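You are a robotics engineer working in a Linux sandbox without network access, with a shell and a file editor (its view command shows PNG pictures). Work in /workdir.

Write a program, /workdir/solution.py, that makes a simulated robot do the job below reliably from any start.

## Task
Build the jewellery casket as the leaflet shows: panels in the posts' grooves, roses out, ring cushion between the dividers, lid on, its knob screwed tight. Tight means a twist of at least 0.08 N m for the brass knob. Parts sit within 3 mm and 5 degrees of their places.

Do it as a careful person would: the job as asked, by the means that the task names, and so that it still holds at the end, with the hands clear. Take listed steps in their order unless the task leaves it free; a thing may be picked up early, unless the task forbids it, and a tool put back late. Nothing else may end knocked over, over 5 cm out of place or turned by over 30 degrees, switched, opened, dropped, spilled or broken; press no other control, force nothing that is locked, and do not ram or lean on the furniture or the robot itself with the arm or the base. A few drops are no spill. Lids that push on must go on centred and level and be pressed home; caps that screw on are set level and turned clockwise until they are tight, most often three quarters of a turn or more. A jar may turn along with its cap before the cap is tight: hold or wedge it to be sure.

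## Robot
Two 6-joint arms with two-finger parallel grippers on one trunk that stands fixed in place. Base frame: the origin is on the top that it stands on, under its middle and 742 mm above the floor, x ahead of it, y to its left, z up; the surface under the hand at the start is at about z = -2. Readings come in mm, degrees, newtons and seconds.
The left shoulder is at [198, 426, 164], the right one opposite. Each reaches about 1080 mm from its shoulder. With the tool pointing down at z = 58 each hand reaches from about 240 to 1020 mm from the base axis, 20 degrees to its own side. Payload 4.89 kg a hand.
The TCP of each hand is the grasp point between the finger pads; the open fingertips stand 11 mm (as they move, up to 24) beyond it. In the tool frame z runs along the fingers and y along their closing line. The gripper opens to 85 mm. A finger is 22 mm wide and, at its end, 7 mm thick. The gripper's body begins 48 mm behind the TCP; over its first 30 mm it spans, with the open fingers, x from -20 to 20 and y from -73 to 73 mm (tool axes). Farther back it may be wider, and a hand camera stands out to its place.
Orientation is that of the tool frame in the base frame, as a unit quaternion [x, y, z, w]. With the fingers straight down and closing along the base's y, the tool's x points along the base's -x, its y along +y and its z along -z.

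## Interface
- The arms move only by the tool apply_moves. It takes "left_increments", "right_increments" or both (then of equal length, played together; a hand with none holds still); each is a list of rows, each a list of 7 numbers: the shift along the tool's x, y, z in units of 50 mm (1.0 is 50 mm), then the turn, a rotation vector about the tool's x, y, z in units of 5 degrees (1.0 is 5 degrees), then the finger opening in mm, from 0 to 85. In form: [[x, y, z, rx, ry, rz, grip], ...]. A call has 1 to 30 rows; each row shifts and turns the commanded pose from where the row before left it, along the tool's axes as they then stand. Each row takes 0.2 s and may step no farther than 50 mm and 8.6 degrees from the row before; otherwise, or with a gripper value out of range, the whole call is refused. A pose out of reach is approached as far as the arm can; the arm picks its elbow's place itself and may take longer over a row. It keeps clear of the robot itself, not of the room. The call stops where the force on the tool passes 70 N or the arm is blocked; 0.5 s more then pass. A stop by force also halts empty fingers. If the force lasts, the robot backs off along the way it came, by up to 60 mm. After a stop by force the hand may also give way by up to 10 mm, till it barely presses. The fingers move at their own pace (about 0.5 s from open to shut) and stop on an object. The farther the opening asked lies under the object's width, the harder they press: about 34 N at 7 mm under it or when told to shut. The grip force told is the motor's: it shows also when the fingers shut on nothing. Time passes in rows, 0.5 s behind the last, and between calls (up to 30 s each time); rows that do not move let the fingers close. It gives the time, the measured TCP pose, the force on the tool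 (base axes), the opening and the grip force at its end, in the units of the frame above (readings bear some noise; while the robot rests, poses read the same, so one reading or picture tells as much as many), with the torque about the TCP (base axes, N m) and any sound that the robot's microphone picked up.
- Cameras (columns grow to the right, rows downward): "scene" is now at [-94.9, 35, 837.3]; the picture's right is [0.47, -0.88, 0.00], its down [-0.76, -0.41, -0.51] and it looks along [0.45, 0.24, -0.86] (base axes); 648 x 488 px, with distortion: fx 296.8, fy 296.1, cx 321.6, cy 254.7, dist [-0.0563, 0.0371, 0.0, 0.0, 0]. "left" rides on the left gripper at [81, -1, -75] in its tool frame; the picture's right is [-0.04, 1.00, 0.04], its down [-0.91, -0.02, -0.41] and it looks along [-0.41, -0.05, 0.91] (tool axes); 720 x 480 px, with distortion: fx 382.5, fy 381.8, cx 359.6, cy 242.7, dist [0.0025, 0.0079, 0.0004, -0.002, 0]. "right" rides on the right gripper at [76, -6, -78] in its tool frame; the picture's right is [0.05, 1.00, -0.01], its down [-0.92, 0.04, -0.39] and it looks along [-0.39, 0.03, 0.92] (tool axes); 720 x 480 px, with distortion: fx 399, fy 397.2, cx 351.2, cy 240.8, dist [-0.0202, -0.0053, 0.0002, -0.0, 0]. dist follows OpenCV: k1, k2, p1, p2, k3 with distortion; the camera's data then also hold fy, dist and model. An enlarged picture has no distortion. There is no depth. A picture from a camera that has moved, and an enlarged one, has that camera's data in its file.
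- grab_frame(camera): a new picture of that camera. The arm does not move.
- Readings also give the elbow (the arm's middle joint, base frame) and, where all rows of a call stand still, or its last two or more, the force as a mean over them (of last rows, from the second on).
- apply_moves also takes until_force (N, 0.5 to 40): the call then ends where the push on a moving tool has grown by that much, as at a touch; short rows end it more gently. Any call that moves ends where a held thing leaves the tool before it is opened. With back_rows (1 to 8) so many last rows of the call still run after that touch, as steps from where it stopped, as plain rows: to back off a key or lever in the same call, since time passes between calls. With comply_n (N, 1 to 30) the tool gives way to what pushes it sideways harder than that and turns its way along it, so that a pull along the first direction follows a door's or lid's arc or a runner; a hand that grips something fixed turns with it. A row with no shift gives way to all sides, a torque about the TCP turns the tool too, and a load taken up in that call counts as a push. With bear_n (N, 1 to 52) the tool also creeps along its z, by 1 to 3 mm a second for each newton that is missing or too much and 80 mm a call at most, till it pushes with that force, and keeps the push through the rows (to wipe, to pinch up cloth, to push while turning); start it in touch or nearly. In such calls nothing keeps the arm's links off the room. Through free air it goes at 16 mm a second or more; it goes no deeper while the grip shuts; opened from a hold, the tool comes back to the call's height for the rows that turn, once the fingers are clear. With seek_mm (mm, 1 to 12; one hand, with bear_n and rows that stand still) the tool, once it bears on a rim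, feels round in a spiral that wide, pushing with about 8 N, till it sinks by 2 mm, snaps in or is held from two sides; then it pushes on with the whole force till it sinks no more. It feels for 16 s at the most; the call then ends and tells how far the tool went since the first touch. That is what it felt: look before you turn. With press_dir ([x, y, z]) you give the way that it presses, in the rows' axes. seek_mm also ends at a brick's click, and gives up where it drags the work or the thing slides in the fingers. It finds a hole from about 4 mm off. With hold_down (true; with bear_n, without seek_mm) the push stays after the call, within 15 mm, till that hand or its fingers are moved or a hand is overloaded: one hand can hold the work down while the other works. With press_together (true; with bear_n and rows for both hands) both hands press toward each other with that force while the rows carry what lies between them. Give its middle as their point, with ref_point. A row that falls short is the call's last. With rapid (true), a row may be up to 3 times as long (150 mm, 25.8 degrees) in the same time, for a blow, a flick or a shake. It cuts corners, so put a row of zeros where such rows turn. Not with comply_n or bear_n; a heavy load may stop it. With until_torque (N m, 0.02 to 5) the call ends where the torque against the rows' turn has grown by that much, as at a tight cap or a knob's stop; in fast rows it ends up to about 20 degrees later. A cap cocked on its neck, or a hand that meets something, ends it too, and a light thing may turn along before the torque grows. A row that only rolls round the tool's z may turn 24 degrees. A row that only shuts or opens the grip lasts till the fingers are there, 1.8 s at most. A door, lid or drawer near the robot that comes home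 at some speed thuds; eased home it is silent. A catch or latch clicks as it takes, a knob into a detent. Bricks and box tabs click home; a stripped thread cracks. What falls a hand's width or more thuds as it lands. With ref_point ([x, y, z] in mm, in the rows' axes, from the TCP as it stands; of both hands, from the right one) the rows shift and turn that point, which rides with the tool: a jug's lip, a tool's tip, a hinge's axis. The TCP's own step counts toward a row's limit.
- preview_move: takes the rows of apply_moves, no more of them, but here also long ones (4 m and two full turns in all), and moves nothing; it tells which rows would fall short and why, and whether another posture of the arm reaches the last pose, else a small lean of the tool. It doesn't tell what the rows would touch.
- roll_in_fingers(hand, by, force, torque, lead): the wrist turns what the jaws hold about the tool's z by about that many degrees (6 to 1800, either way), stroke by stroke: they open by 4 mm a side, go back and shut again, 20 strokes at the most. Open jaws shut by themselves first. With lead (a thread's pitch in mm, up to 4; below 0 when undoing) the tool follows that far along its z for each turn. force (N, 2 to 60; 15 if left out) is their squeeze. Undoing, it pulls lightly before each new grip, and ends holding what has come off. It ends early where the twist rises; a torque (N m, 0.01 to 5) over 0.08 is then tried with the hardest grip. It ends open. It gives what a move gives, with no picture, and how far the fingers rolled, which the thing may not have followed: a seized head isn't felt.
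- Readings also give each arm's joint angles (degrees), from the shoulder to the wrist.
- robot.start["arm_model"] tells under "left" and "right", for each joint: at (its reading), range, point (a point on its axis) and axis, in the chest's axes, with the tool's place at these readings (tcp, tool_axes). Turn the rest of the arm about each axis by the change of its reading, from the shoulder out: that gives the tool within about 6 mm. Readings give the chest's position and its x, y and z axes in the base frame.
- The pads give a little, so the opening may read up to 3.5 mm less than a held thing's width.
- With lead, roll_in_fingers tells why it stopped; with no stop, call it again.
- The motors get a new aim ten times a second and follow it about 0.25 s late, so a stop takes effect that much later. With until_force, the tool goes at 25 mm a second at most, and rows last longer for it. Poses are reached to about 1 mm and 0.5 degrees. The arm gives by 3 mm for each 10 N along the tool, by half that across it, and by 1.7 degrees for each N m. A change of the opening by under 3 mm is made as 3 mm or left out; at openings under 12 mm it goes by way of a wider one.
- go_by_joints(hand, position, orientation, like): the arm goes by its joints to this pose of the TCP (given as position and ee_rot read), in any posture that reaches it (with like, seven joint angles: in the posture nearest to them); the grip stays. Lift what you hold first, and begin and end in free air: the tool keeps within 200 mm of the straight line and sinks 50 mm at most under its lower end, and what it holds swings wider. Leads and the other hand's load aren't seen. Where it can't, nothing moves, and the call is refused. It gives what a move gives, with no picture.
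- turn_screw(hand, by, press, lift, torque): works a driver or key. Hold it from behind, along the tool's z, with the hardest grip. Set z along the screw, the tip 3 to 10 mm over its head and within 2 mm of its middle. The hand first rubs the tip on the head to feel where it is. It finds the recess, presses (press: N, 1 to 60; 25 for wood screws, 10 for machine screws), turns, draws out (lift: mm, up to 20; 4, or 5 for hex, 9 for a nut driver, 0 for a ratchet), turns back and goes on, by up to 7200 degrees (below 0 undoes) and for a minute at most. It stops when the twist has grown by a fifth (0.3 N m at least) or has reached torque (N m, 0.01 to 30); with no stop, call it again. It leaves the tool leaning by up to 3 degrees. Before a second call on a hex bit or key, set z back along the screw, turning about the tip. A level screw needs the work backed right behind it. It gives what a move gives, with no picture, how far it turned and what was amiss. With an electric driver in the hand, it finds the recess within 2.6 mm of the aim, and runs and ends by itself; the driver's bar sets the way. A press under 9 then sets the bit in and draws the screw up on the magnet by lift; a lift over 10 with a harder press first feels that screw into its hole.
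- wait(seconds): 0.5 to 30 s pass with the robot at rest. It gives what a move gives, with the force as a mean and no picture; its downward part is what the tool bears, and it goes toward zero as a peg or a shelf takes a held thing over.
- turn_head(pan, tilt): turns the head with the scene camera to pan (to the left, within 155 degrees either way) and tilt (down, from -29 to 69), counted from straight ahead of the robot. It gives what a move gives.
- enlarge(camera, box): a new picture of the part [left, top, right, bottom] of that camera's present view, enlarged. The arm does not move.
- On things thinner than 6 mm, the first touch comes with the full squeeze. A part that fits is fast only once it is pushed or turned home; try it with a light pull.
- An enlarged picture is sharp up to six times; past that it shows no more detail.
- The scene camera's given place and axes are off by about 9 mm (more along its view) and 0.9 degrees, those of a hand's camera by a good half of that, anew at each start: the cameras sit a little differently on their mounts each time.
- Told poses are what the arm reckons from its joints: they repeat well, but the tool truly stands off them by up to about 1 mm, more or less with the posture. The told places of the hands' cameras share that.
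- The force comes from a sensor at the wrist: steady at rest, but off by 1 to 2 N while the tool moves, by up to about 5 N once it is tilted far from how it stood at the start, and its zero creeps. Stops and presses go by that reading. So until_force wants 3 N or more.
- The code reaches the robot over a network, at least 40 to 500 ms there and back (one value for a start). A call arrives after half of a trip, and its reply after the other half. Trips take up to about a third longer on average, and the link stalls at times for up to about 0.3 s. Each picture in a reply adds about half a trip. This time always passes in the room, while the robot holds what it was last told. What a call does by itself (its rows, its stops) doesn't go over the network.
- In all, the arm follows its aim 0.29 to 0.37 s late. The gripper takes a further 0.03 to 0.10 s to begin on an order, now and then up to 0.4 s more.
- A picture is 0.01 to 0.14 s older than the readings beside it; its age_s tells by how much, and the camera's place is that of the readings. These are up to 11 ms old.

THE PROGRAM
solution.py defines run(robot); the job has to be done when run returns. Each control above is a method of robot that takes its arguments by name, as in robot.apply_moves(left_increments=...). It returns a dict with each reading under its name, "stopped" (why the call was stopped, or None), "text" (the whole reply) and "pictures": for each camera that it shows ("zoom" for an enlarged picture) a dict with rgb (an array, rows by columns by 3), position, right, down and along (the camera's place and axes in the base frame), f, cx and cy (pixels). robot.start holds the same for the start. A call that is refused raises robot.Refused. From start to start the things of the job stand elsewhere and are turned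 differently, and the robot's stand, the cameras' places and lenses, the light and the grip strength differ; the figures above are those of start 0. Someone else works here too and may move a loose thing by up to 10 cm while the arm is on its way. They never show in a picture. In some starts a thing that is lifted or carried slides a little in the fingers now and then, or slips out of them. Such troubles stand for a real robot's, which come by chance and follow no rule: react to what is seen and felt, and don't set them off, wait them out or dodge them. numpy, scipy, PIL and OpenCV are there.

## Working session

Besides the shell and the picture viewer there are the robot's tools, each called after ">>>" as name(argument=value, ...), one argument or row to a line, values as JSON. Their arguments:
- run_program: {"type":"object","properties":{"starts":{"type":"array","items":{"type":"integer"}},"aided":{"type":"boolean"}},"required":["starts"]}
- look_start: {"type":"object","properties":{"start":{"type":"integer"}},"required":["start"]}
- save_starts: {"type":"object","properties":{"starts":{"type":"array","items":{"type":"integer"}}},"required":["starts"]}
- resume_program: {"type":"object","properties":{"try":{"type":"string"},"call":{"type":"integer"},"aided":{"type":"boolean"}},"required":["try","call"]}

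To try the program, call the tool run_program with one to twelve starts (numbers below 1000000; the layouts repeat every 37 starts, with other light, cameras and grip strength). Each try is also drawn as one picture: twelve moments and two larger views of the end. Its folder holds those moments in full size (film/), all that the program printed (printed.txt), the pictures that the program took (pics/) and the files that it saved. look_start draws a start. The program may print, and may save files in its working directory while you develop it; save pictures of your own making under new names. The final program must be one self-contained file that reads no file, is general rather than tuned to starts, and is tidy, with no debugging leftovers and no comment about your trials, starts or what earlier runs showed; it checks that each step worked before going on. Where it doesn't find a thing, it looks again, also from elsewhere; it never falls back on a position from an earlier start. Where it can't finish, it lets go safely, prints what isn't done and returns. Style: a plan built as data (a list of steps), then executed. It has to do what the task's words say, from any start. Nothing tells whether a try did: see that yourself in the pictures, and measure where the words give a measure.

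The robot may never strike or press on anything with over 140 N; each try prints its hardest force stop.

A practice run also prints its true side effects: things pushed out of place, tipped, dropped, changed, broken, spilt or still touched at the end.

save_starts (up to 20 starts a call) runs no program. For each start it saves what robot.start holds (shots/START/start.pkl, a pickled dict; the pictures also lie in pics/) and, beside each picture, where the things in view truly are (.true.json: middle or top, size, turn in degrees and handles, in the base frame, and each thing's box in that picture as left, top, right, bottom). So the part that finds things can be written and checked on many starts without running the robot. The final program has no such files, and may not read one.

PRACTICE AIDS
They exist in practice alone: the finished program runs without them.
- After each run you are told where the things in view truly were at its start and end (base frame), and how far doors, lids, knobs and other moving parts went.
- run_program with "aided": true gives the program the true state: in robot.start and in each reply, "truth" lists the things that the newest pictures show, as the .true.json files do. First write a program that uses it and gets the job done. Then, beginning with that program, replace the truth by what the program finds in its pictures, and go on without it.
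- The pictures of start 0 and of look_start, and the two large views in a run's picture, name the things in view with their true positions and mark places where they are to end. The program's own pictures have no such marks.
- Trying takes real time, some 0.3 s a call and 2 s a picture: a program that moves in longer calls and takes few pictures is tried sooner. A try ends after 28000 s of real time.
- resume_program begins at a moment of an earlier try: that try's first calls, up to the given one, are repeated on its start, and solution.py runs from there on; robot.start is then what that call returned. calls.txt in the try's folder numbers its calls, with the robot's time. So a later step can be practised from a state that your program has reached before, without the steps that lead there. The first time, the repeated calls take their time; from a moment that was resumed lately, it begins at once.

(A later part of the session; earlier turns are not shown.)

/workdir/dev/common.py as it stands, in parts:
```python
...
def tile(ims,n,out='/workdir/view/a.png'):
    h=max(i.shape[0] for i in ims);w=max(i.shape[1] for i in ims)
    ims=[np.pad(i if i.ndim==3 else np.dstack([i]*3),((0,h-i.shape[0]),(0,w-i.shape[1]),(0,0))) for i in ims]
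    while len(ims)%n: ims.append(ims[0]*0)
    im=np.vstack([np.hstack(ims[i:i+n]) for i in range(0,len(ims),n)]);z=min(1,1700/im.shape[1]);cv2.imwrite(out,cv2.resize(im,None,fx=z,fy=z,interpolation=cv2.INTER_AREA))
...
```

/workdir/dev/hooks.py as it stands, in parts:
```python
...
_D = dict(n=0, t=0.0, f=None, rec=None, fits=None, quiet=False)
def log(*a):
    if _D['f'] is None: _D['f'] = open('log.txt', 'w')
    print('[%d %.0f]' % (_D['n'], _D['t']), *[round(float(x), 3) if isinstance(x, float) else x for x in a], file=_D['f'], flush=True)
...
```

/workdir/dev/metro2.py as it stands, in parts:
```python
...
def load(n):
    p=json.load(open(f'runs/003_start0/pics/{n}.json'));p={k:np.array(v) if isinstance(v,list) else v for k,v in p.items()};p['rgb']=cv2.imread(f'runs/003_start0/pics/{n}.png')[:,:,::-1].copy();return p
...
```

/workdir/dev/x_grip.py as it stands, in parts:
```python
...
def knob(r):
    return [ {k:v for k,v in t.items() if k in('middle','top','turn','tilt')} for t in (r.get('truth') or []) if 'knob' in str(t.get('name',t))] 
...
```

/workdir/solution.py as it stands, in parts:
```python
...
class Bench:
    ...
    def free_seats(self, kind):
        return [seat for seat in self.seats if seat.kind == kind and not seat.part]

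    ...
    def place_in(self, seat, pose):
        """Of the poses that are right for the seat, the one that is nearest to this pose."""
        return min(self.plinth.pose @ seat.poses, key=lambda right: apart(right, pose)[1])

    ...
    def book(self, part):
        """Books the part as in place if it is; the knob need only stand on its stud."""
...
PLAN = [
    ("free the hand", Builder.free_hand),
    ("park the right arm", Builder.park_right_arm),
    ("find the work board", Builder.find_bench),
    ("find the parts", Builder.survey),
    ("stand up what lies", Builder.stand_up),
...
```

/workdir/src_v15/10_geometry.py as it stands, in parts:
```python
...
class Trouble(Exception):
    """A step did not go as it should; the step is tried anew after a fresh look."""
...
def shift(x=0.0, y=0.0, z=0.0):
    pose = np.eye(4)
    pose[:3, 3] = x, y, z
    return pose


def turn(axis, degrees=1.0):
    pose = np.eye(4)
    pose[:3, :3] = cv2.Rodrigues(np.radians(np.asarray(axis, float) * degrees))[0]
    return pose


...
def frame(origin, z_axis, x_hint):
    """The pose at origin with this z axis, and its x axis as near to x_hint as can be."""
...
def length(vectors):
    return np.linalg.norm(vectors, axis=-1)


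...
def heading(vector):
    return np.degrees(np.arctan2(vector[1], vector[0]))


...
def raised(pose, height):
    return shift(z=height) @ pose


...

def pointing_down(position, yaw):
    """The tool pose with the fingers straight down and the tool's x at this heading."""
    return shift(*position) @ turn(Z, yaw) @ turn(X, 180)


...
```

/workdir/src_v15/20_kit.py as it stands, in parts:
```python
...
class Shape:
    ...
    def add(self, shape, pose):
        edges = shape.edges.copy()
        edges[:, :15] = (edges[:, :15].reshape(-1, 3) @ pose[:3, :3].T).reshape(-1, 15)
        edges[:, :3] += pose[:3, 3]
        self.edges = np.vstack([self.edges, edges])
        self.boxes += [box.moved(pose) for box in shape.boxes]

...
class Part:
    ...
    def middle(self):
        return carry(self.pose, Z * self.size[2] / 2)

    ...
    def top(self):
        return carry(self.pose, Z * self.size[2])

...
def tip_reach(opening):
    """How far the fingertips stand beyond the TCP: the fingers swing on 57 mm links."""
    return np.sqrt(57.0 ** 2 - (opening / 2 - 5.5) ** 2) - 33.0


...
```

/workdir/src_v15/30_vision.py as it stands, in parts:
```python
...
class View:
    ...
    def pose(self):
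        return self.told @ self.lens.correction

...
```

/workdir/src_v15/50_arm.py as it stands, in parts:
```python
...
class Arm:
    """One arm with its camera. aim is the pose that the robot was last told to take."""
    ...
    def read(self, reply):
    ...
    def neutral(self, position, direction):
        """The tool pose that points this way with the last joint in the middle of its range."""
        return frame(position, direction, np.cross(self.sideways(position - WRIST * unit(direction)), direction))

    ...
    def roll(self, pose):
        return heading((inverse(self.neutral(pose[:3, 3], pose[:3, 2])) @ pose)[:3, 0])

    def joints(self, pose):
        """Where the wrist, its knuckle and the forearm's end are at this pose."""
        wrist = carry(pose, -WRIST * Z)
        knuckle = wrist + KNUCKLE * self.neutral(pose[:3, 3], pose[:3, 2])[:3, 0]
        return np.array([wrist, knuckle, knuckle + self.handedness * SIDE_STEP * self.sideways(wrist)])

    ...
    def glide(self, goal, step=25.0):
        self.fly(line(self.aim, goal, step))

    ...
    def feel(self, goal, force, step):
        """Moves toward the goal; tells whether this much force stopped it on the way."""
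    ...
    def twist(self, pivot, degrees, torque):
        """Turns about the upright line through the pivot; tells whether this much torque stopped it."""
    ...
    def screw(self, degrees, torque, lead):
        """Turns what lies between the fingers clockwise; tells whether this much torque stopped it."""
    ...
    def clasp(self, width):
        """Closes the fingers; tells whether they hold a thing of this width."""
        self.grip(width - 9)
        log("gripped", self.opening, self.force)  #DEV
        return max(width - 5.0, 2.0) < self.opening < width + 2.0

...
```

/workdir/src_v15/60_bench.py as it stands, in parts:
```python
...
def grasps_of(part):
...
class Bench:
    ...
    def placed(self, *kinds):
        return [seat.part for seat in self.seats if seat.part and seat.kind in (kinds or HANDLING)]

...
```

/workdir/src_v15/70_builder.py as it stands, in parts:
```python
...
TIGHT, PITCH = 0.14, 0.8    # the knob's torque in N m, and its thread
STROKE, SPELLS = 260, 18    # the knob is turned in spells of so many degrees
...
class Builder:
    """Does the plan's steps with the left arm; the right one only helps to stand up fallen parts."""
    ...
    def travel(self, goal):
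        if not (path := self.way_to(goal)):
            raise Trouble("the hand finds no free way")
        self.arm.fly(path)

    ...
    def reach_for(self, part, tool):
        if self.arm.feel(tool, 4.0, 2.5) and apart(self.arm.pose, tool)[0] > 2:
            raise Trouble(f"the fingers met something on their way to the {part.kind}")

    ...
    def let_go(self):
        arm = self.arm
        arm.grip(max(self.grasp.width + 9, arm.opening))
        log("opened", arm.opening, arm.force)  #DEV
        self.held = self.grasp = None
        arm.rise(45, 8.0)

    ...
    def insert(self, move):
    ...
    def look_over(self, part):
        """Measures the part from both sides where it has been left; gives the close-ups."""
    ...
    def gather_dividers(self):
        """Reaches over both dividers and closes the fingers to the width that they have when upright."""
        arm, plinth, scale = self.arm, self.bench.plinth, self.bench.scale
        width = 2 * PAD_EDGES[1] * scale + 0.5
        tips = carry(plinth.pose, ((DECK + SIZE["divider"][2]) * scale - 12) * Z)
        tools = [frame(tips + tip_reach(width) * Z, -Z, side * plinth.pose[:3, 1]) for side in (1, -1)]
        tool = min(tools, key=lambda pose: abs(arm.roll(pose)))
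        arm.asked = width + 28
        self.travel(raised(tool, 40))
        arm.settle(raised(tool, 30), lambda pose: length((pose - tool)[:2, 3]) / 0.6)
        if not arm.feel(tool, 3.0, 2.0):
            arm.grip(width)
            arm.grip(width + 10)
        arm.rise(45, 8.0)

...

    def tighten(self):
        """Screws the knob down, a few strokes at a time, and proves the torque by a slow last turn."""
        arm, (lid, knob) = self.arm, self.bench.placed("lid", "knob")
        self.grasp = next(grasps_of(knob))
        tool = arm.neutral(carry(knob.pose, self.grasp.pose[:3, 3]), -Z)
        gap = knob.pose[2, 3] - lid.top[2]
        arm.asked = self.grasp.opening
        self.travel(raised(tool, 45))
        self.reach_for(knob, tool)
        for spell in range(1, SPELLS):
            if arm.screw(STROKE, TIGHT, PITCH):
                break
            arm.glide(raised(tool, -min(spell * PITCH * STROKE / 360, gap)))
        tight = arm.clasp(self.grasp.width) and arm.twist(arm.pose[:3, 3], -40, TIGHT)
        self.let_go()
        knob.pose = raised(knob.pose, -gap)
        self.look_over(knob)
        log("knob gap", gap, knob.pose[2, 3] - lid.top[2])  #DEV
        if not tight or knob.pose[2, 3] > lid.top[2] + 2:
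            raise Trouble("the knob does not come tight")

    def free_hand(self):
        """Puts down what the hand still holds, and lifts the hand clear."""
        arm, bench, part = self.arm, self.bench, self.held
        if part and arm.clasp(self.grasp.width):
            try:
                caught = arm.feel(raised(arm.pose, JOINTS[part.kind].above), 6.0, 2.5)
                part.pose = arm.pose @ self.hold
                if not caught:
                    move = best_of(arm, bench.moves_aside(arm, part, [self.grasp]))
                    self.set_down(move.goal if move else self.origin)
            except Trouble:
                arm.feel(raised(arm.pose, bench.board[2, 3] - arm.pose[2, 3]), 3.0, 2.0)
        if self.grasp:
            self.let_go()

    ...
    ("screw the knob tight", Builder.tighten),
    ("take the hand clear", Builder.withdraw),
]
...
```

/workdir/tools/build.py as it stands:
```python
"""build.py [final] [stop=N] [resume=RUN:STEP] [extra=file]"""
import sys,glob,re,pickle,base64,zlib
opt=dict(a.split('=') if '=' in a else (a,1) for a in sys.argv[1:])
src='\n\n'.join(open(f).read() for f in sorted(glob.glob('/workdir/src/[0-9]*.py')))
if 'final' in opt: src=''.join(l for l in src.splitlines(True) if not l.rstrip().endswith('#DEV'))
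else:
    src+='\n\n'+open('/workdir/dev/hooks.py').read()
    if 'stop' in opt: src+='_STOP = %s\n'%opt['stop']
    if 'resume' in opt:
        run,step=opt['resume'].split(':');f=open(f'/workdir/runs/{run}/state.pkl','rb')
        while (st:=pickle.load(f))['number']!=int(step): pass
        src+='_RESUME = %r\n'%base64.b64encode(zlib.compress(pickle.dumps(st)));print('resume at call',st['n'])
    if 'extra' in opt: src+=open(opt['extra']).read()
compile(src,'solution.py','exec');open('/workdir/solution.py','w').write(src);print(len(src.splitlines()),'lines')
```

```bash
cd /workdir && python - <<'E'
import sys;sys.path.insert(0,'dev')
from common import *
ims=[]
for s,ns in ((285,(869,931,936)),(292,(793,879,883)),(289,(692,760,764))):
    for n in ns:
        f=f'runs/056_start{s}/pics/{n}_left';p=json.load(open(f+'.json'));print(s,n,p['position'],np.add(p['position'],np.multiply(p['along'],-(p['position'][2]-15)/p['along'][2])))
        im=(255*(cv2.imread(f+'.png')/255.)**.8).astype(np.uint8);cv2.putText(im,f'{s} {n}',(5,25),0,.8,(0,255,255),2);ims.append(im)
for s in (283,289):
    fs=sorted(glob.glob(f'runs/056_start{s}/pics/*_left.png'),key=lambda f:-int(f.split('/')[-1].split('_')[0]))[:2 if s==283 else 1]
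    for f in fs:
        im=(255*(cv2.imread(f)/255.)**.8).astype(np.uint8);cv2.putText(im,f'{s} end',(5,25),0,.8,(0,255,255),2);ims.append(im)
tile(ims,3)
E
sed -n '/    def place_in/,/    def lean_of/p' src/60_bench.py
```

```text
285 869 [259.7, 196.2, 176.2] [199.26 157.66  15.  ]
285 931 [278.4, 153.9, 202.8] [231.32  92.55  15.  ]
285 936 [144.4, 151.7, 149.8] [219.94  95.48  15.  ]
292 793 [260.6, 237.7, 175.5] [194.77 186.26  15.  ]
292 879 [212.6, 193.0, 190.7] [261.78 117.58  15.  ]
292 883 [292.7, 140.1, 198.8] [202.87  64.26  15.  ]
289 692 [176.1, 175.8, 178.5] [228.64 224.98  15.  ]
289 760 [114.2, 243.0, 196.8] [167.49 185.53  15.  ]
289 764 [230.5, 233.9, 177.7] [178.43 187.16  15.  ]
    def place_in(self, seat, pose):
        """Of the poses that are right for the seat, the one that is nearest to this pose."""
        return min(self.plinth.pose @ seat.poses, key=lambda right: apart(right, pose)[1])

    def seat_under(self, part):
        """The free seat that the part has entered, whichever way it faces, or None."""
        for seat in self.free_seats(part.kind):
            offset = part.middle - part.at(self.place_in(seat, part.pose)).middle
            if length(offset[:2]) < 5 and -4 < offset[2] < JOINTS[part.kind].entry and part.tilt < 20:
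                return seat
        return None

    def book(self, part):
        """Books the part as in place if it is; the knob need only stand on its stud."""
        if seat := self.seat_under(part):
            right = self.place_in(seat, part.pose)
            offset, angle = part.middle - part.at(right).middle, apart(right, part.pose)[1]
            log("INSPECT", part.kind, six_of(inverse(right) @ part.pose))  #DEV
            if part.tilt < 6 if part.kind == "knob" else length(offset) < 2.7 and angle < 4.5:
                seat.part = part
                self.loose.remove(part)
        return part not in self.loose

    def missing(self, kind):
        return len(self.free_seats(kind)) - sum(part.kind == kind for part in self.loose)

    def track(self, views, starts, windows):
        """Follows the casket if it has been pushed: from these starts, its edges are fitted as one."""
        casket = Shape(self.scale)
        for part in [self.plinth] + self.placed():
            casket.add(part.shape, inverse(self.plinth.pose) @ part.pose)
        others = [box for part in self.loose for box in part.boxes()]
        fit = max(fit_edges(Part("plinth", casket, start), views, others, LEVEL, windows) for start in starts)
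        log("track %.2f" % fit.score, six_of(inverse(self.plinth.pose) @ fit.pose))  #DEV
        if fit.score > 0.35:
            self.move_casket(fit.pose)

    def update(self, views):
        """Brings all up to date by views of the whole board."""
        pushed = find_plinth(Chart(self.plinth.pose, (460, 400), 2.0), views, self.scale)
        self.track(views, [self.plinth.pose] + ([] if pushed is None else [pushed]), (4.0, 2.0, 1.0, 0.5))
        self.recall_seats(views)
        for part in list(self.loose):
            if not self.confirm(part, views, 0.55):
                self.forget(part)
        self.search(views)
        if not any(map(self.missing, HANDLING)) and not any(part.fallen for part in self.loose):
            self.check_seats(views)

    def confirm(self, part, views, least):
        """Whether the part is seen about where it was; if so, its pose is brought up to date."""
        fit = fit_edges(part, nearest(views, part.middle), self.boxes(part), ANY_WAY, (2.5, 1.2, 0.6))
        log("recheck", part.kind, "%.2f %.2f" % (fit.score, fit.ends), six_of(inverse(part.pose) @ fit.pose))  #DEV
        if seen := fit.score > least and fit.ends > 0.75 * fit.score:
            part.pose = fit.pose
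        return seen

    def least_seen(self, seat):
        """The share of a seated part's edges that must be seen; a bare divider beside its slot still shows half."""
        return 0.7 if seat.kind == "divider" and not self.placed("cushion") else 0.52

    def recall_seats(self, views):
        """Takes up the parts again that were missed in their seats, but are seen there after all."""
        for seat in self.seats:
            if seat.former and not seat.part and self.confirm(seat.former, views, max(self.least_seen(seat), 0.6)):
                self.loose = [part for part in self.loose
                              if part.kind != seat.kind or self.seat_under(part) not in (None, seat)] + [seat.former]
                seat.former = None

    def check_seats(self, views):
        """Frees the seats that are seen to have lost their parts."""
        for seat in self.seats:
            if seat.part in (self.placed("lid", "knob") or self.placed()):
                near, others = nearest(views, seat.part.middle), self.boxes(seat.part)
                if sum(view.shows(seat.part.top[None], others)[0] for view in near) >= 3:
                    fit = fit_edges(seat.part, near, others, ANY_WAY, (2.5, 1.2, 0.6))
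                    log("reseat", seat.kind, "%.2f" % fit.score)  #DEV
                    if fit.score < self.least_seen(seat):
                        self.lost.append(seat.part)
                        seat.part, seat.former = None, seat.part

    def lean_of(self, divider, views):
```

View /workdir/view/a.png

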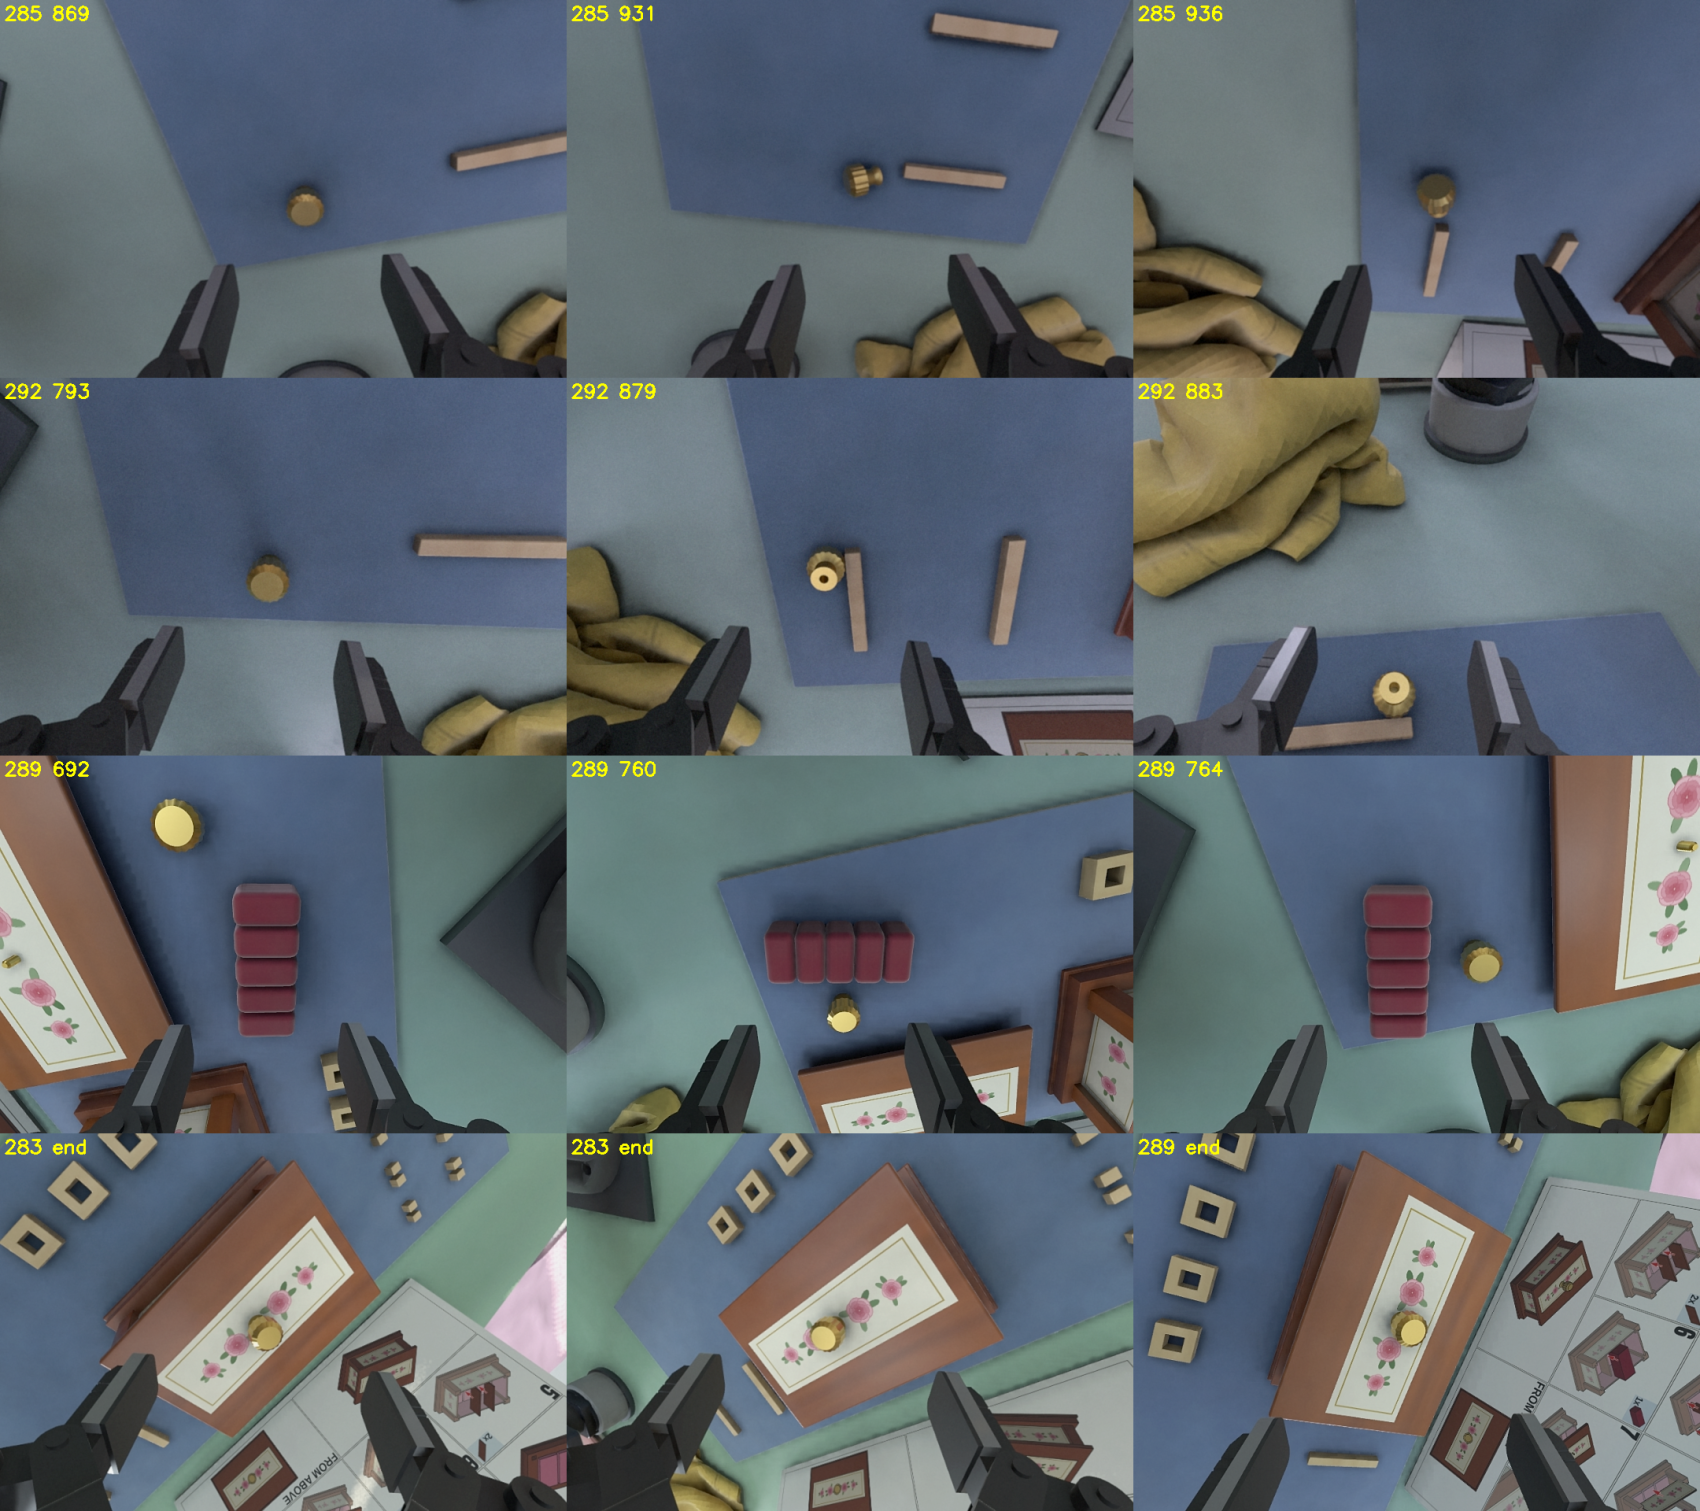

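```bash
cd /workdir && python - <<'E'
p='src/50_arm.py';s=open(p).read()
s=s.replace('''    def joints(self, pose):
''','''    def closing_along(self, position, way):
        """The tool pose that points down and closes along this level line, with the least roll."""
        poses = [frame(position, -Z, side * np.cross(Z, way)) for side in (1, -1)]
        return min(poses, key=lambda pose: abs(self.roll(pose)))

    def joints(self, pose):
''')
open(p,'w').write(s)
p='src/70_builder.py';s=open(p).read()
s=s.replace('''        tools = [frame(tips + tip_reach(width) * Z, -Z, side * plinth.pose[:3, 1]) for side in (1, -1)]
        tool = min(tools, key=lambda pose: abs(arm.roll(pose)))
''','''        tool = arm.closing_along(tips + tip_reach(width) * Z, plinth.pose[:3, 0])
''')
a=s.index('    def tighten(self):');b=s.index('    def free_hand(self):')
s=s[:a]+'''    def reach_knob(self, way=None):
        """Lowers the open fingers round the knob, centred on the casket, to close this way; gives that pose."""
        arm, (knob,) = self.arm, self.bench.placed("knob")
        self.grasp = next(grasps_of(knob))
        spot = np.r_[self.bench.plinth.middle[:2], (knob.pose @ self.grasp.pose)[2, 3]]
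        tool = arm.neutral(spot, -Z) if way is None else arm.closing_along(spot, way)
        arm.asked = self.grasp.opening
        self.travel(raised(tool, 45))
        self.reach_for(knob, tool)
        return tool

    def prove_knob(self):
        """Proves the knob's torque by a slow turn, lets go and sees that it sits down on the lid."""
        arm, (lid, knob) = self.arm, self.bench.placed("lid", "knob")
        tight = arm.clasp(self.grasp.width) and arm.twist(arm.pose[:3, 3], -40, TIGHT)
        self.let_go()
        knob.pose = shift(*self.bench.plinth.middle[:2], lid.top[2]) @ turn(Z, heading(knob.pose[:3, 0]))
        self.look_over(knob)
        log("knob gap", knob.pose[2, 3] - lid.top[2], "off", knob.middle - self.bench.plinth.middle)  #DEV
        if not tight or knob.pose[2, 3] > lid.top[2] + 2:
            raise Trouble("the knob does not come tight")

    def tighten(self):
        """Screws the knob down, a few strokes at a time."""
        arm, (lid, knob) = self.arm, self.bench.placed("lid", "knob")
        gap, tool = knob.pose[2, 3] - lid.top[2], self.reach_knob()
        for spell in range(1, SPELLS):
            if arm.screw(STROKE, TIGHT, PITCH):
                break
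            arm.glide(raised(tool, -min(spell * PITCH * STROKE / 360, gap)))
        self.prove_knob()

    def centre_lid(self):
        """Nudges the lid by its knob to the middle of its play, if the turning has left it aside."""
        (knob,) = self.bench.placed("knob")
        for limit in (1.4, 1.6, 1.9, 2.2, 2.5):
            aside = (knob.middle - self.bench.plinth.middle) * (1, 1, 0)
            if length(aside) < limit:
                return
            self.reach_knob(aside)
            self.prove_knob()
        raise Trouble("the lid sits off its middle")

'''+s[b:]
s=s.replace('''    ("take the hand clear"''','''    ("see that the lid sits in the middle", Builder.centre_lid),
    ("take the hand clear"''')
open(p,'w').write(s)
E
grep -n "^def frame" -A10 src/10_geometry.py
cat > dev/x_shove.py <<'E'

_twist = Arm.twist
def _twist2(self, pivot, degrees, torque):
    r = _twist(self, pivot, degrees, torque)
    if torque == TIGHT and not _D.get('shoved'):
        _D['shoved'] = 1
        self.feel(shift(0, -4.0) @ self.pose, 3.0, 0.5); log('SHOVED')
    return r
Arm.twist = _twist2
E
python tools/build.py extra=dev/x_shove.py
```

```text
55:def frame(origin, z_axis, x_hint):
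56-    """The pose at origin with this z axis, and its x axis as near to x_hint as can be."""
57-    z_axis = unit(z_axis)
58-    y_axis = unit(np.cross(z_axis, x_hint))
59-    pose = shift(*origin)
60-    pose[:3, :3] = np.column_stack([np.cross(y_axis, z_axis), y_axis, z_axis])
61-    return pose
62-
63-
64-def inverse(pose):
65-    back = np.eye(4)
2560 lines
```

>>> run_program(
  starts=[283,280],
)

```text
start 283: the program ran to its end; ended at 1519 s after 874 calls; force stops 0; side effects: none; picture: runs/057_start283/film.png
truly, at the start (base frame, mm): corner post middle [449.0, 469.0, 30.0], turned -41.0 degrees; corner post middle [349.0, 409.0, 31.0], turned -135.0 degrees; corner post middle [293.0, 388.0, 30.0], turned -136.0 degrees; corner post middle [274.0, 296.0, 30.0], turned 99.0 degrees; long rose panel middle [608.0, 452.0, 24.0], turned 48.0 degrees; long rose panel middle [641.0, 400.0, 24.0], turned 45.0 degrees; short rose panel middle [567.0, 492.0, 24.0], turned 42.0 degrees; short rose panel middle [460.0, 562.0, 24.0], turned -128.0 degrees; divider middle [577.0, 463.0, 17.0], turned -135.0 degrees; divider middle [528.0, 519.0, 17.0], turned -134.0 degrees; ring cushion middle [225.0, 222.0, 15.0], turned -171.0 degrees; casket lid middle [295.0, 112.0, 21.0], turned 45.0 degrees; brass knob middle [169.0, 155.0, 13.0], turned 170.0 degrees; casket leaflet middle [574.0, 85.0, 124.0], turned -135.0 degrees; casket plinth middle [432.0, 292.0, 12.0], turned -135.0 degrees; yellow shorts middle [156.0, -124.0, 24.0], its own corners (two of the hem, then the upper outer ends) [[113.0, -155.0, -7.0], [200.0, -234.0, -7.0], [286.0, -167.0, -5.0], [199.0, -42.0, -6.0]], the middle of its top edge [223.0, -167.0,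 -7.0], 18% lying open
truly, at the end (base frame, mm): corner post middle [451.0, 383.0, 36.0], turned -135.0 degrees; corner post middle [412.0, 201.0, 36.0], turned 45.0 degrees; corner post middle [341.0, 273.0, 36.0], turned -45.0 degrees; short rose panel middle [376.0, 237.0, 42.0], turned -46.0 degrees; casket lid middle [431.0, 292.0, 71.0], turned 44.0 degrees; brass knob middle [431.0, 292.0, 86.0], turned -27.0 degrees; casket plinth middle [432.0, 292.0, 12.0], turned -135.0 degrees; blue work board middle [404.0, 319.0, 2.0], turned -135.0 degrees; casket leaflet middle [574.0, 85.0, 124.0], turned -135.0 degrees
stand the posts in the plinth: the arm stopped: stopped in row 13 (left hand): the held thing left the tool; the commanded pose is now the measured one
The casket is built.

start 280: the program ran to its end; ended at 1635 s after 849 calls; force stops 0; side effects: none; picture: runs/057_start280/film.png
truly, at the start (base frame, mm): corner post middle [299.0, 403.0, 32.0], turned 124.0 degrees; corner post middle [286.0, 351.0, 33.0], turned -134.0 degrees; corner post middle [237.0, 337.0, 32.0], turned -13.0 degrees; corner post middle [208.0, 244.0, 32.0], turned -83.0 degrees; long rose panel middle [555.0, 363.0, 26.0], turned 37.0 degrees; long rose panel middle [570.0, 320.0, 26.0], turned 40.0 degrees; short rose panel middle [442.0, 465.0, 26.0], turned 46.0 degrees; short rose panel middle [490.0, 393.0, 26.0], turned 51.0 degrees; divider middle [448.0, 442.0, 19.0], turned -133.0 degrees; divider middle [411.0, 494.0, 19.0], turned -134.0 degrees; ring cushion middle [147.0, 179.0, 17.0], turned 116.0 degrees; casket lid middle [232.0, 79.0, 23.0], turned 129.0 degrees; brass knob middle [100.0, 92.0, 15.0], turned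 -55.0 degrees; casket leaflet middle [463.0, -6.0, 127.0], turned -131.0 degrees; earring box middle [515.0, 883.0, 3.0], turned 174.0 degrees; casket plinth middle [366.0, 240.0, 14.0], turned -134.0 degrees
truly, at the end (base frame, mm): corner post middle [350.0, 150.0, 38.0], turned 45.0 degrees; corner post middle [279.0, 219.0, 38.0], turned -44.0 degrees; short rose panel middle [315.0, 184.0, 43.0], turned -44.0 degrees; casket lid middle [366.0, 238.0, 71.0], turned -136.0 degrees; brass knob middle [366.0, 238.0, 86.0], turned 145.0 degrees; casket plinth middle [367.0, 238.0, 14.0], turned -134.0 degrees; blue work board middle [340.0, 265.0, 5.0], turned -134.0 degrees; casket leaflet middle [463.0, -6.0, 127.0], turned -131.0 degrees
truly, parts that move: pink mailer right inner wall turns from 90 (shut) to 0 (open) degrees: 0 at the start, 0 to 0 on the way, 0 at the end
The casket is built.
```

```bash
cd /workdir; for s in 283 280; do echo == $s; awk '/INSPECT knob/{on=1} on' runs/057_start$s/log.txt | cut -c1-170; grep "lean\|release" runs/057_start$s/log.txt | cut -c1-150; done; python tools/build.py final && awk 'length>120' solution.py; grep -n "log(\|DEV\|checkpoint\|open(\|truth\|pickle\|imwrite" solution.py; cp solution.py solution_058_final.py.txt; md5sum solution.py; rm -rf src_v16; cp -r src src_v16
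```

```text
== 283
[841 1314] INSPECT knob [ 0.24 -0.25  3.41  0.22  0.14 -2.59]
[844 1325] feel 44.6 of 45.0 False 4.0 [ 0.3 -0.8  0.4] [-0.1   0.02  0.01] [ 0.35 -0.1   0.11  0.  ]
[845 1343] screw [ 0.2  -0.2   0.4   0.05 -0.22 80.04] [ 0.6 -0.6  0.6] 34.7
[847 1365] screw [-0.09  1.09  0.07  0.24  0.02 80.21] [ 0.5 -1.   0.3] 34.7
[849 1388] screw [ 1.13 -0.44  1.03  0.13 -0.44 79.74] [ 0.9 -1.4  0. ] 34.7
[851 1410] screw [-0.24  0.89  0.29 -0.36 -0.12 79.93] [ 0.7 -0.6  0.3] 34.7
[853 1433] screw [ 0.22  0.45  0.75 -0.2   0.25 79.88] [ 0.5 -1.   0.7] 34.7
[855 1456] screw [ 0.47  0.15  0.46  0.32  0.17 80.1 ] [ 0.1 -1.2  0. ] 34.7
[857 1478] screw [ 0.29 -0.6   0.52 -0.18 -0.25 80.31] [ 0.6 -1.2  0.2] 34.7
[859 1496] screw [ 0.17  0.25 -1.29 -0.14  0.34 89.41] [ 0.4 -1.  -0.3] 34.7
[860 1498] gripped 23.2 [ 0.9 -0.9  0.2]
[861 1500] twist 3.6 of -40.0 True [ 1.3 -1.1  0.2] [0.16 0.16 0.05]
[862 1502] feel -0.8 of 0.0 False 3.0 [0.5 0.8 1.1] [-0.11  0.11 -0.06] [ 0.2   0.09  0.08 -0.16]
[862 1502] SHOVED
[863 1504] opened 32.0 [ 0.2 -0.6  0. ]
[872 1513] measure knob 0.77 0.76 [ 0.15 -0.03  0.61  0.05  0.07  0.29] (431.7 291.8 74.0 yaw 12.9 tilt 0.1)
[872 1513] knob gap 0.609 off [ 0.17 -0.01 74.98]
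[727 1126] release at 11.523
[752 1161] lean [[0.96, 0.4, 0.39, 0.31, 0.05, 0.11, -0.06], [-0.33, 5.88, 5.91, 5.92, 16.93, 17.68, 23.97]]
[752 1161] lean [[0.97, 0.39, 0.39, 0.11, 0.09, 0.13, 0.13], [-0.15, 6.2, 6.22, 8.03, 15.72, 15.72, 15.79]]
== 280
[818 1436] INSPECT knob [ 0.65 -0.58  2.81  1.23 -0.35  1.19]
[818 1436] ==== PLAN 13 screw the knob tight
[821 1449] feel 45.4 of 45.2 False 4.0 [ 0.6 -0.4  0.5] [-0.02  0.08 -0.01] [-0.57 -0.   -0.34 -0.12]
[822 1468] screw [ 1.4   0.6  -0.11  0.13  0.15 79.89] [ 0.7 -1.   0. ] 32.9
[824 1491] screw [ 0.51  0.54  0.28 -0.34 -0.21 80.15] [ 0.5 -0.9  0.3] 32.9
[826 1514] screw [ 0.18  0.38  0.34 -0.38  0.42 79.94] [ 0.4 -0.5 -0.1] 32.9
[828 1537] screw [-0.6   1.26  0.    0.36  0.23 79.82] [ 0.1 -0.3  0.2] 32.9
[830 1560] screw [-0.03  0.01  0.66  0.25 -0.63 79.82] [ 0.4 -0.5 -0.2] 32.4
[832 1582] screw [-0.87 -0.52  0.53 -0.29 -0.16 79.98] [-0.1 -0.5  0. ] 32.4
[834 1612] screw [  0.43  -0.31  -0.84   0.1    0.41 -26.32] [ 0.1 -0.7  0.1] 32.9
[835 1614] gripped 22.1 [ 0.  -0.5 -0.2]
[836 1616] twist 1.5 of -40.0 True [ 0.3 -0.6 -0.2] [ 0.08 -0.03  0.01]
[837 1618] feel -0.5 of 0.0 False 3.0 [-0.1  1.   0.7] [ 0.04 -0.05 -0.03] [-0.16  0.58  0.02 -0.11]
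[837 1618] SHOVED
[838 1620] opened 31.9 [-0.6  0.2  0.3]
[847 1630] measure knob 0.77 0.74 [-0.9  -0.14  0.02 -0.55 -0.02 -1.98] (367.7 238.6 72.5 yaw -74.8 tilt 0.6)
[847 1630] knob gap 0.017 off [-0.29  0.86 71.48]
[847 1630] ==== PLAN 14 see that the lid sits in the middle
[847 1630] ==== PLAN 15 take the hand clear
[670 1177] release at 10.934
[695 1216] lean [[0.93, 0.4, 0.41, 0.19, 0.12, 0.16, 0.0], [-0.86, 5.48, 5.48, 7.56, 15.43, 15.46, 18.8]]
[695 1216] lean [[0.95, 0.41, 0.44, 0.04, 0.17, 0.11, 0.16], [-0.49, 5.89, 5.91, 10.24, 13.04, 19.05, 19.13]]
2427 lines
497:    red, green, blue = np.moveaxis(np.log(rgb + 10.0), -1, 0)
764:            evidence += side * ramp(seen.mean(), 0.1, 0.6) * np.clip(np.log(np.std(fine - broad) / 0.035), -1.3, 1.3)
f25aae65a9ebb37fe2a788be5315cf0e  solution.py
```

```bash
cd /workdir && md5sum solution.py solution_058_final.py.txt && grep "STEP" runs/057_start283/log.txt | tail -1 && cat > dev/x_shove.py <<'E'

def _book(self, kind):
    for part in list(self.bench.loose):
        seat = self.bench.free_seats('knob')[0]; part.pose = self.bench.place_in(seat, part.pose); self.bench.book(part)
def _shove(self):
    arm, (knob,) = self.arm, self.bench.placed('knob')
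    for way in ((0, -4.0), (4.0, 0), (2.5, 2.5)):
        self.reach_knob(np.r_[way, 0]); arm.clasp(self.grasp.width)
        arm.twist(arm.pose[:3, 3], 1.8, 0.05)
        arm.feel(shift(*way) @ arm.pose, 3.0, 0.5)
        self.let_go(); self.look_over(knob)
        log('SHOVED', knob.middle - self.bench.plinth.middle)
        self.centre_lid()
        log('CENTRED', knob.middle - self.bench.plinth.middle)
PLAN[12] = (PLAN[12][0], _book, 'knob'); PLAN[13] = (PLAN[13][0], _shove)
E
n=$(grep "STEP" runs/057_start283/log.txt | tail -1 | awk '{print $5}'); python tools/build.py resume=057_start283:$n extra=dev/x_shove.py
```

```text
f25aae65a9ebb37fe2a788be5315cf0e  solution.py
f25aae65a9ebb37fe2a788be5315cf0e  solution_058_final.py.txt
[795 1225] ==== STEP 16 knob
resume at call 795
2567 lines
```

>>> resume_program(
  try="057_start283",
  call=872,
)

```text
start 283: the program ran to its end; ended at 1670 s after 98 calls; force stops 0; side effects: none; picture: runs/058_start283/film.png
truly, at the start (base frame, mm): corner post middle [449.0, 469.0, 30.0], turned -41.0 degrees; corner post middle [349.0, 409.0, 31.0], turned -135.0 degrees; corner post middle [293.0, 388.0, 30.0], turned -136.0 degrees; corner post middle [274.0, 296.0, 30.0], turned 99.0 degrees; long rose panel middle [608.0, 452.0, 24.0], turned 48.0 degrees; long rose panel middle [641.0, 400.0, 24.0], turned 45.0 degrees; short rose panel middle [567.0, 492.0, 24.0], turned 42.0 degrees; short rose panel middle [460.0, 562.0, 24.0], turned -128.0 degrees; divider middle [577.0, 463.0, 17.0], turned -135.0 degrees; divider middle [528.0, 519.0, 17.0], turned -134.0 degrees; ring cushion middle [225.0, 222.0, 15.0], turned -171.0 degrees; casket lid middle [295.0, 112.0, 21.0], turned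 45.0 degrees; brass knob middle [169.0, 155.0, 13.0], turned 170.0 degrees; casket leaflet middle [574.0, 85.0, 124.0], turned -135.0 degrees; casket plinth middle [432.0, 292.0, 12.0], turned -135.0 degrees; yellow shorts middle [156.0, -124.0, 24.0], its own corners (two of the hem, then the upper outer ends) [[113.0, -155.0, -7.0], [200.0, -234.0, -7.0], [286.0, -167.0, -5.0], [199.0, -42.0, -6.0]], the middle of its top edge [223.0, -167.0, -7.0], 18% lying open
truly, at the end (base frame, mm): corner post middle [451.0, 383.0, 36.0], turned -135.0 degrees; corner post middle [412.0, 200.0, 36.0], turned 45.0 degrees; corner post middle [341.0, 273.0, 36.0], turned -44.0 degrees; short rose panel middle [376.0, 237.0, 42.0], turned -46.0 degrees; casket lid middle [431.0, 292.0, 71.0], turned 44.0 degrees; brass knob middle [431.0, 292.0, 86.0], turned -28.0 degrees; casket plinth middle [432.0, 292.0, 12.0], turned -135.0 degrees; blue work board middle [404.0, 319.0, 2.0], turned -135.0 degrees; casket leaflet middle [574.0, 85.0, 124.0], turned -135.0 degrees
The casket is built.
```

```bash
cd /workdir; grep "SHOVED\|CENTRED\|twist\|gap\|TROUBLE" runs/058_start283/log.txt | cut -c1-150; cp solution_058_final.py.txt solution.py; md5sum solution.py
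```

```text
[5 1528] twist 0.3 of 1.8 True [ 0.2 -0.7  0.8] [0.1  0.01 0.05]
[16 1540] SHOVED [-0.01 -1.51 74.89]
[21 1553] twist 0.8 of -40.0 True [ 0.2 -0.6  0.5] [ 0.09  0.01 -0.06]
[31 1564] knob gap 0.405 off [ 0.25  0.45 74.86]
[31 1564] CENTRED [ 0.25  0.45 74.86]
[36 1577] twist 0.4 of 1.8 True [ 0.3 -1.   0.4] [0.13 0.04 0.06]
[47 1590] SHOVED [ 1.53  0.67 74.5 ]
[52 1605] twist 1.8 of -40.0 True [-0.1 -0.5  0.8] [ 0.08 -0.05  0.07]
[62 1616] knob gap -0.136 off [ 0.5   0.07 74.32]
[62 1616] CENTRED [ 0.5   0.07 74.32]
[67 1628] twist 0.5 of 1.8 True [ 0.1 -0.7  0.1] [ 0.1  -0.01  0.05]
[78 1642] SHOVED [ 1.27  0.89 74.95]
[83 1654] twist 2.1 of -40.0 True [ 0.  -0.7  0.2] [ 0.12 -0.01  0.05]
[93 1664] knob gap -0.004 off [ 0.23  0.11 74.45]
[93 1664] CENTRED [ 0.23  0.11 74.45]
f25aae65a9ebb37fe2a788be5315cf0e  solution.py
```

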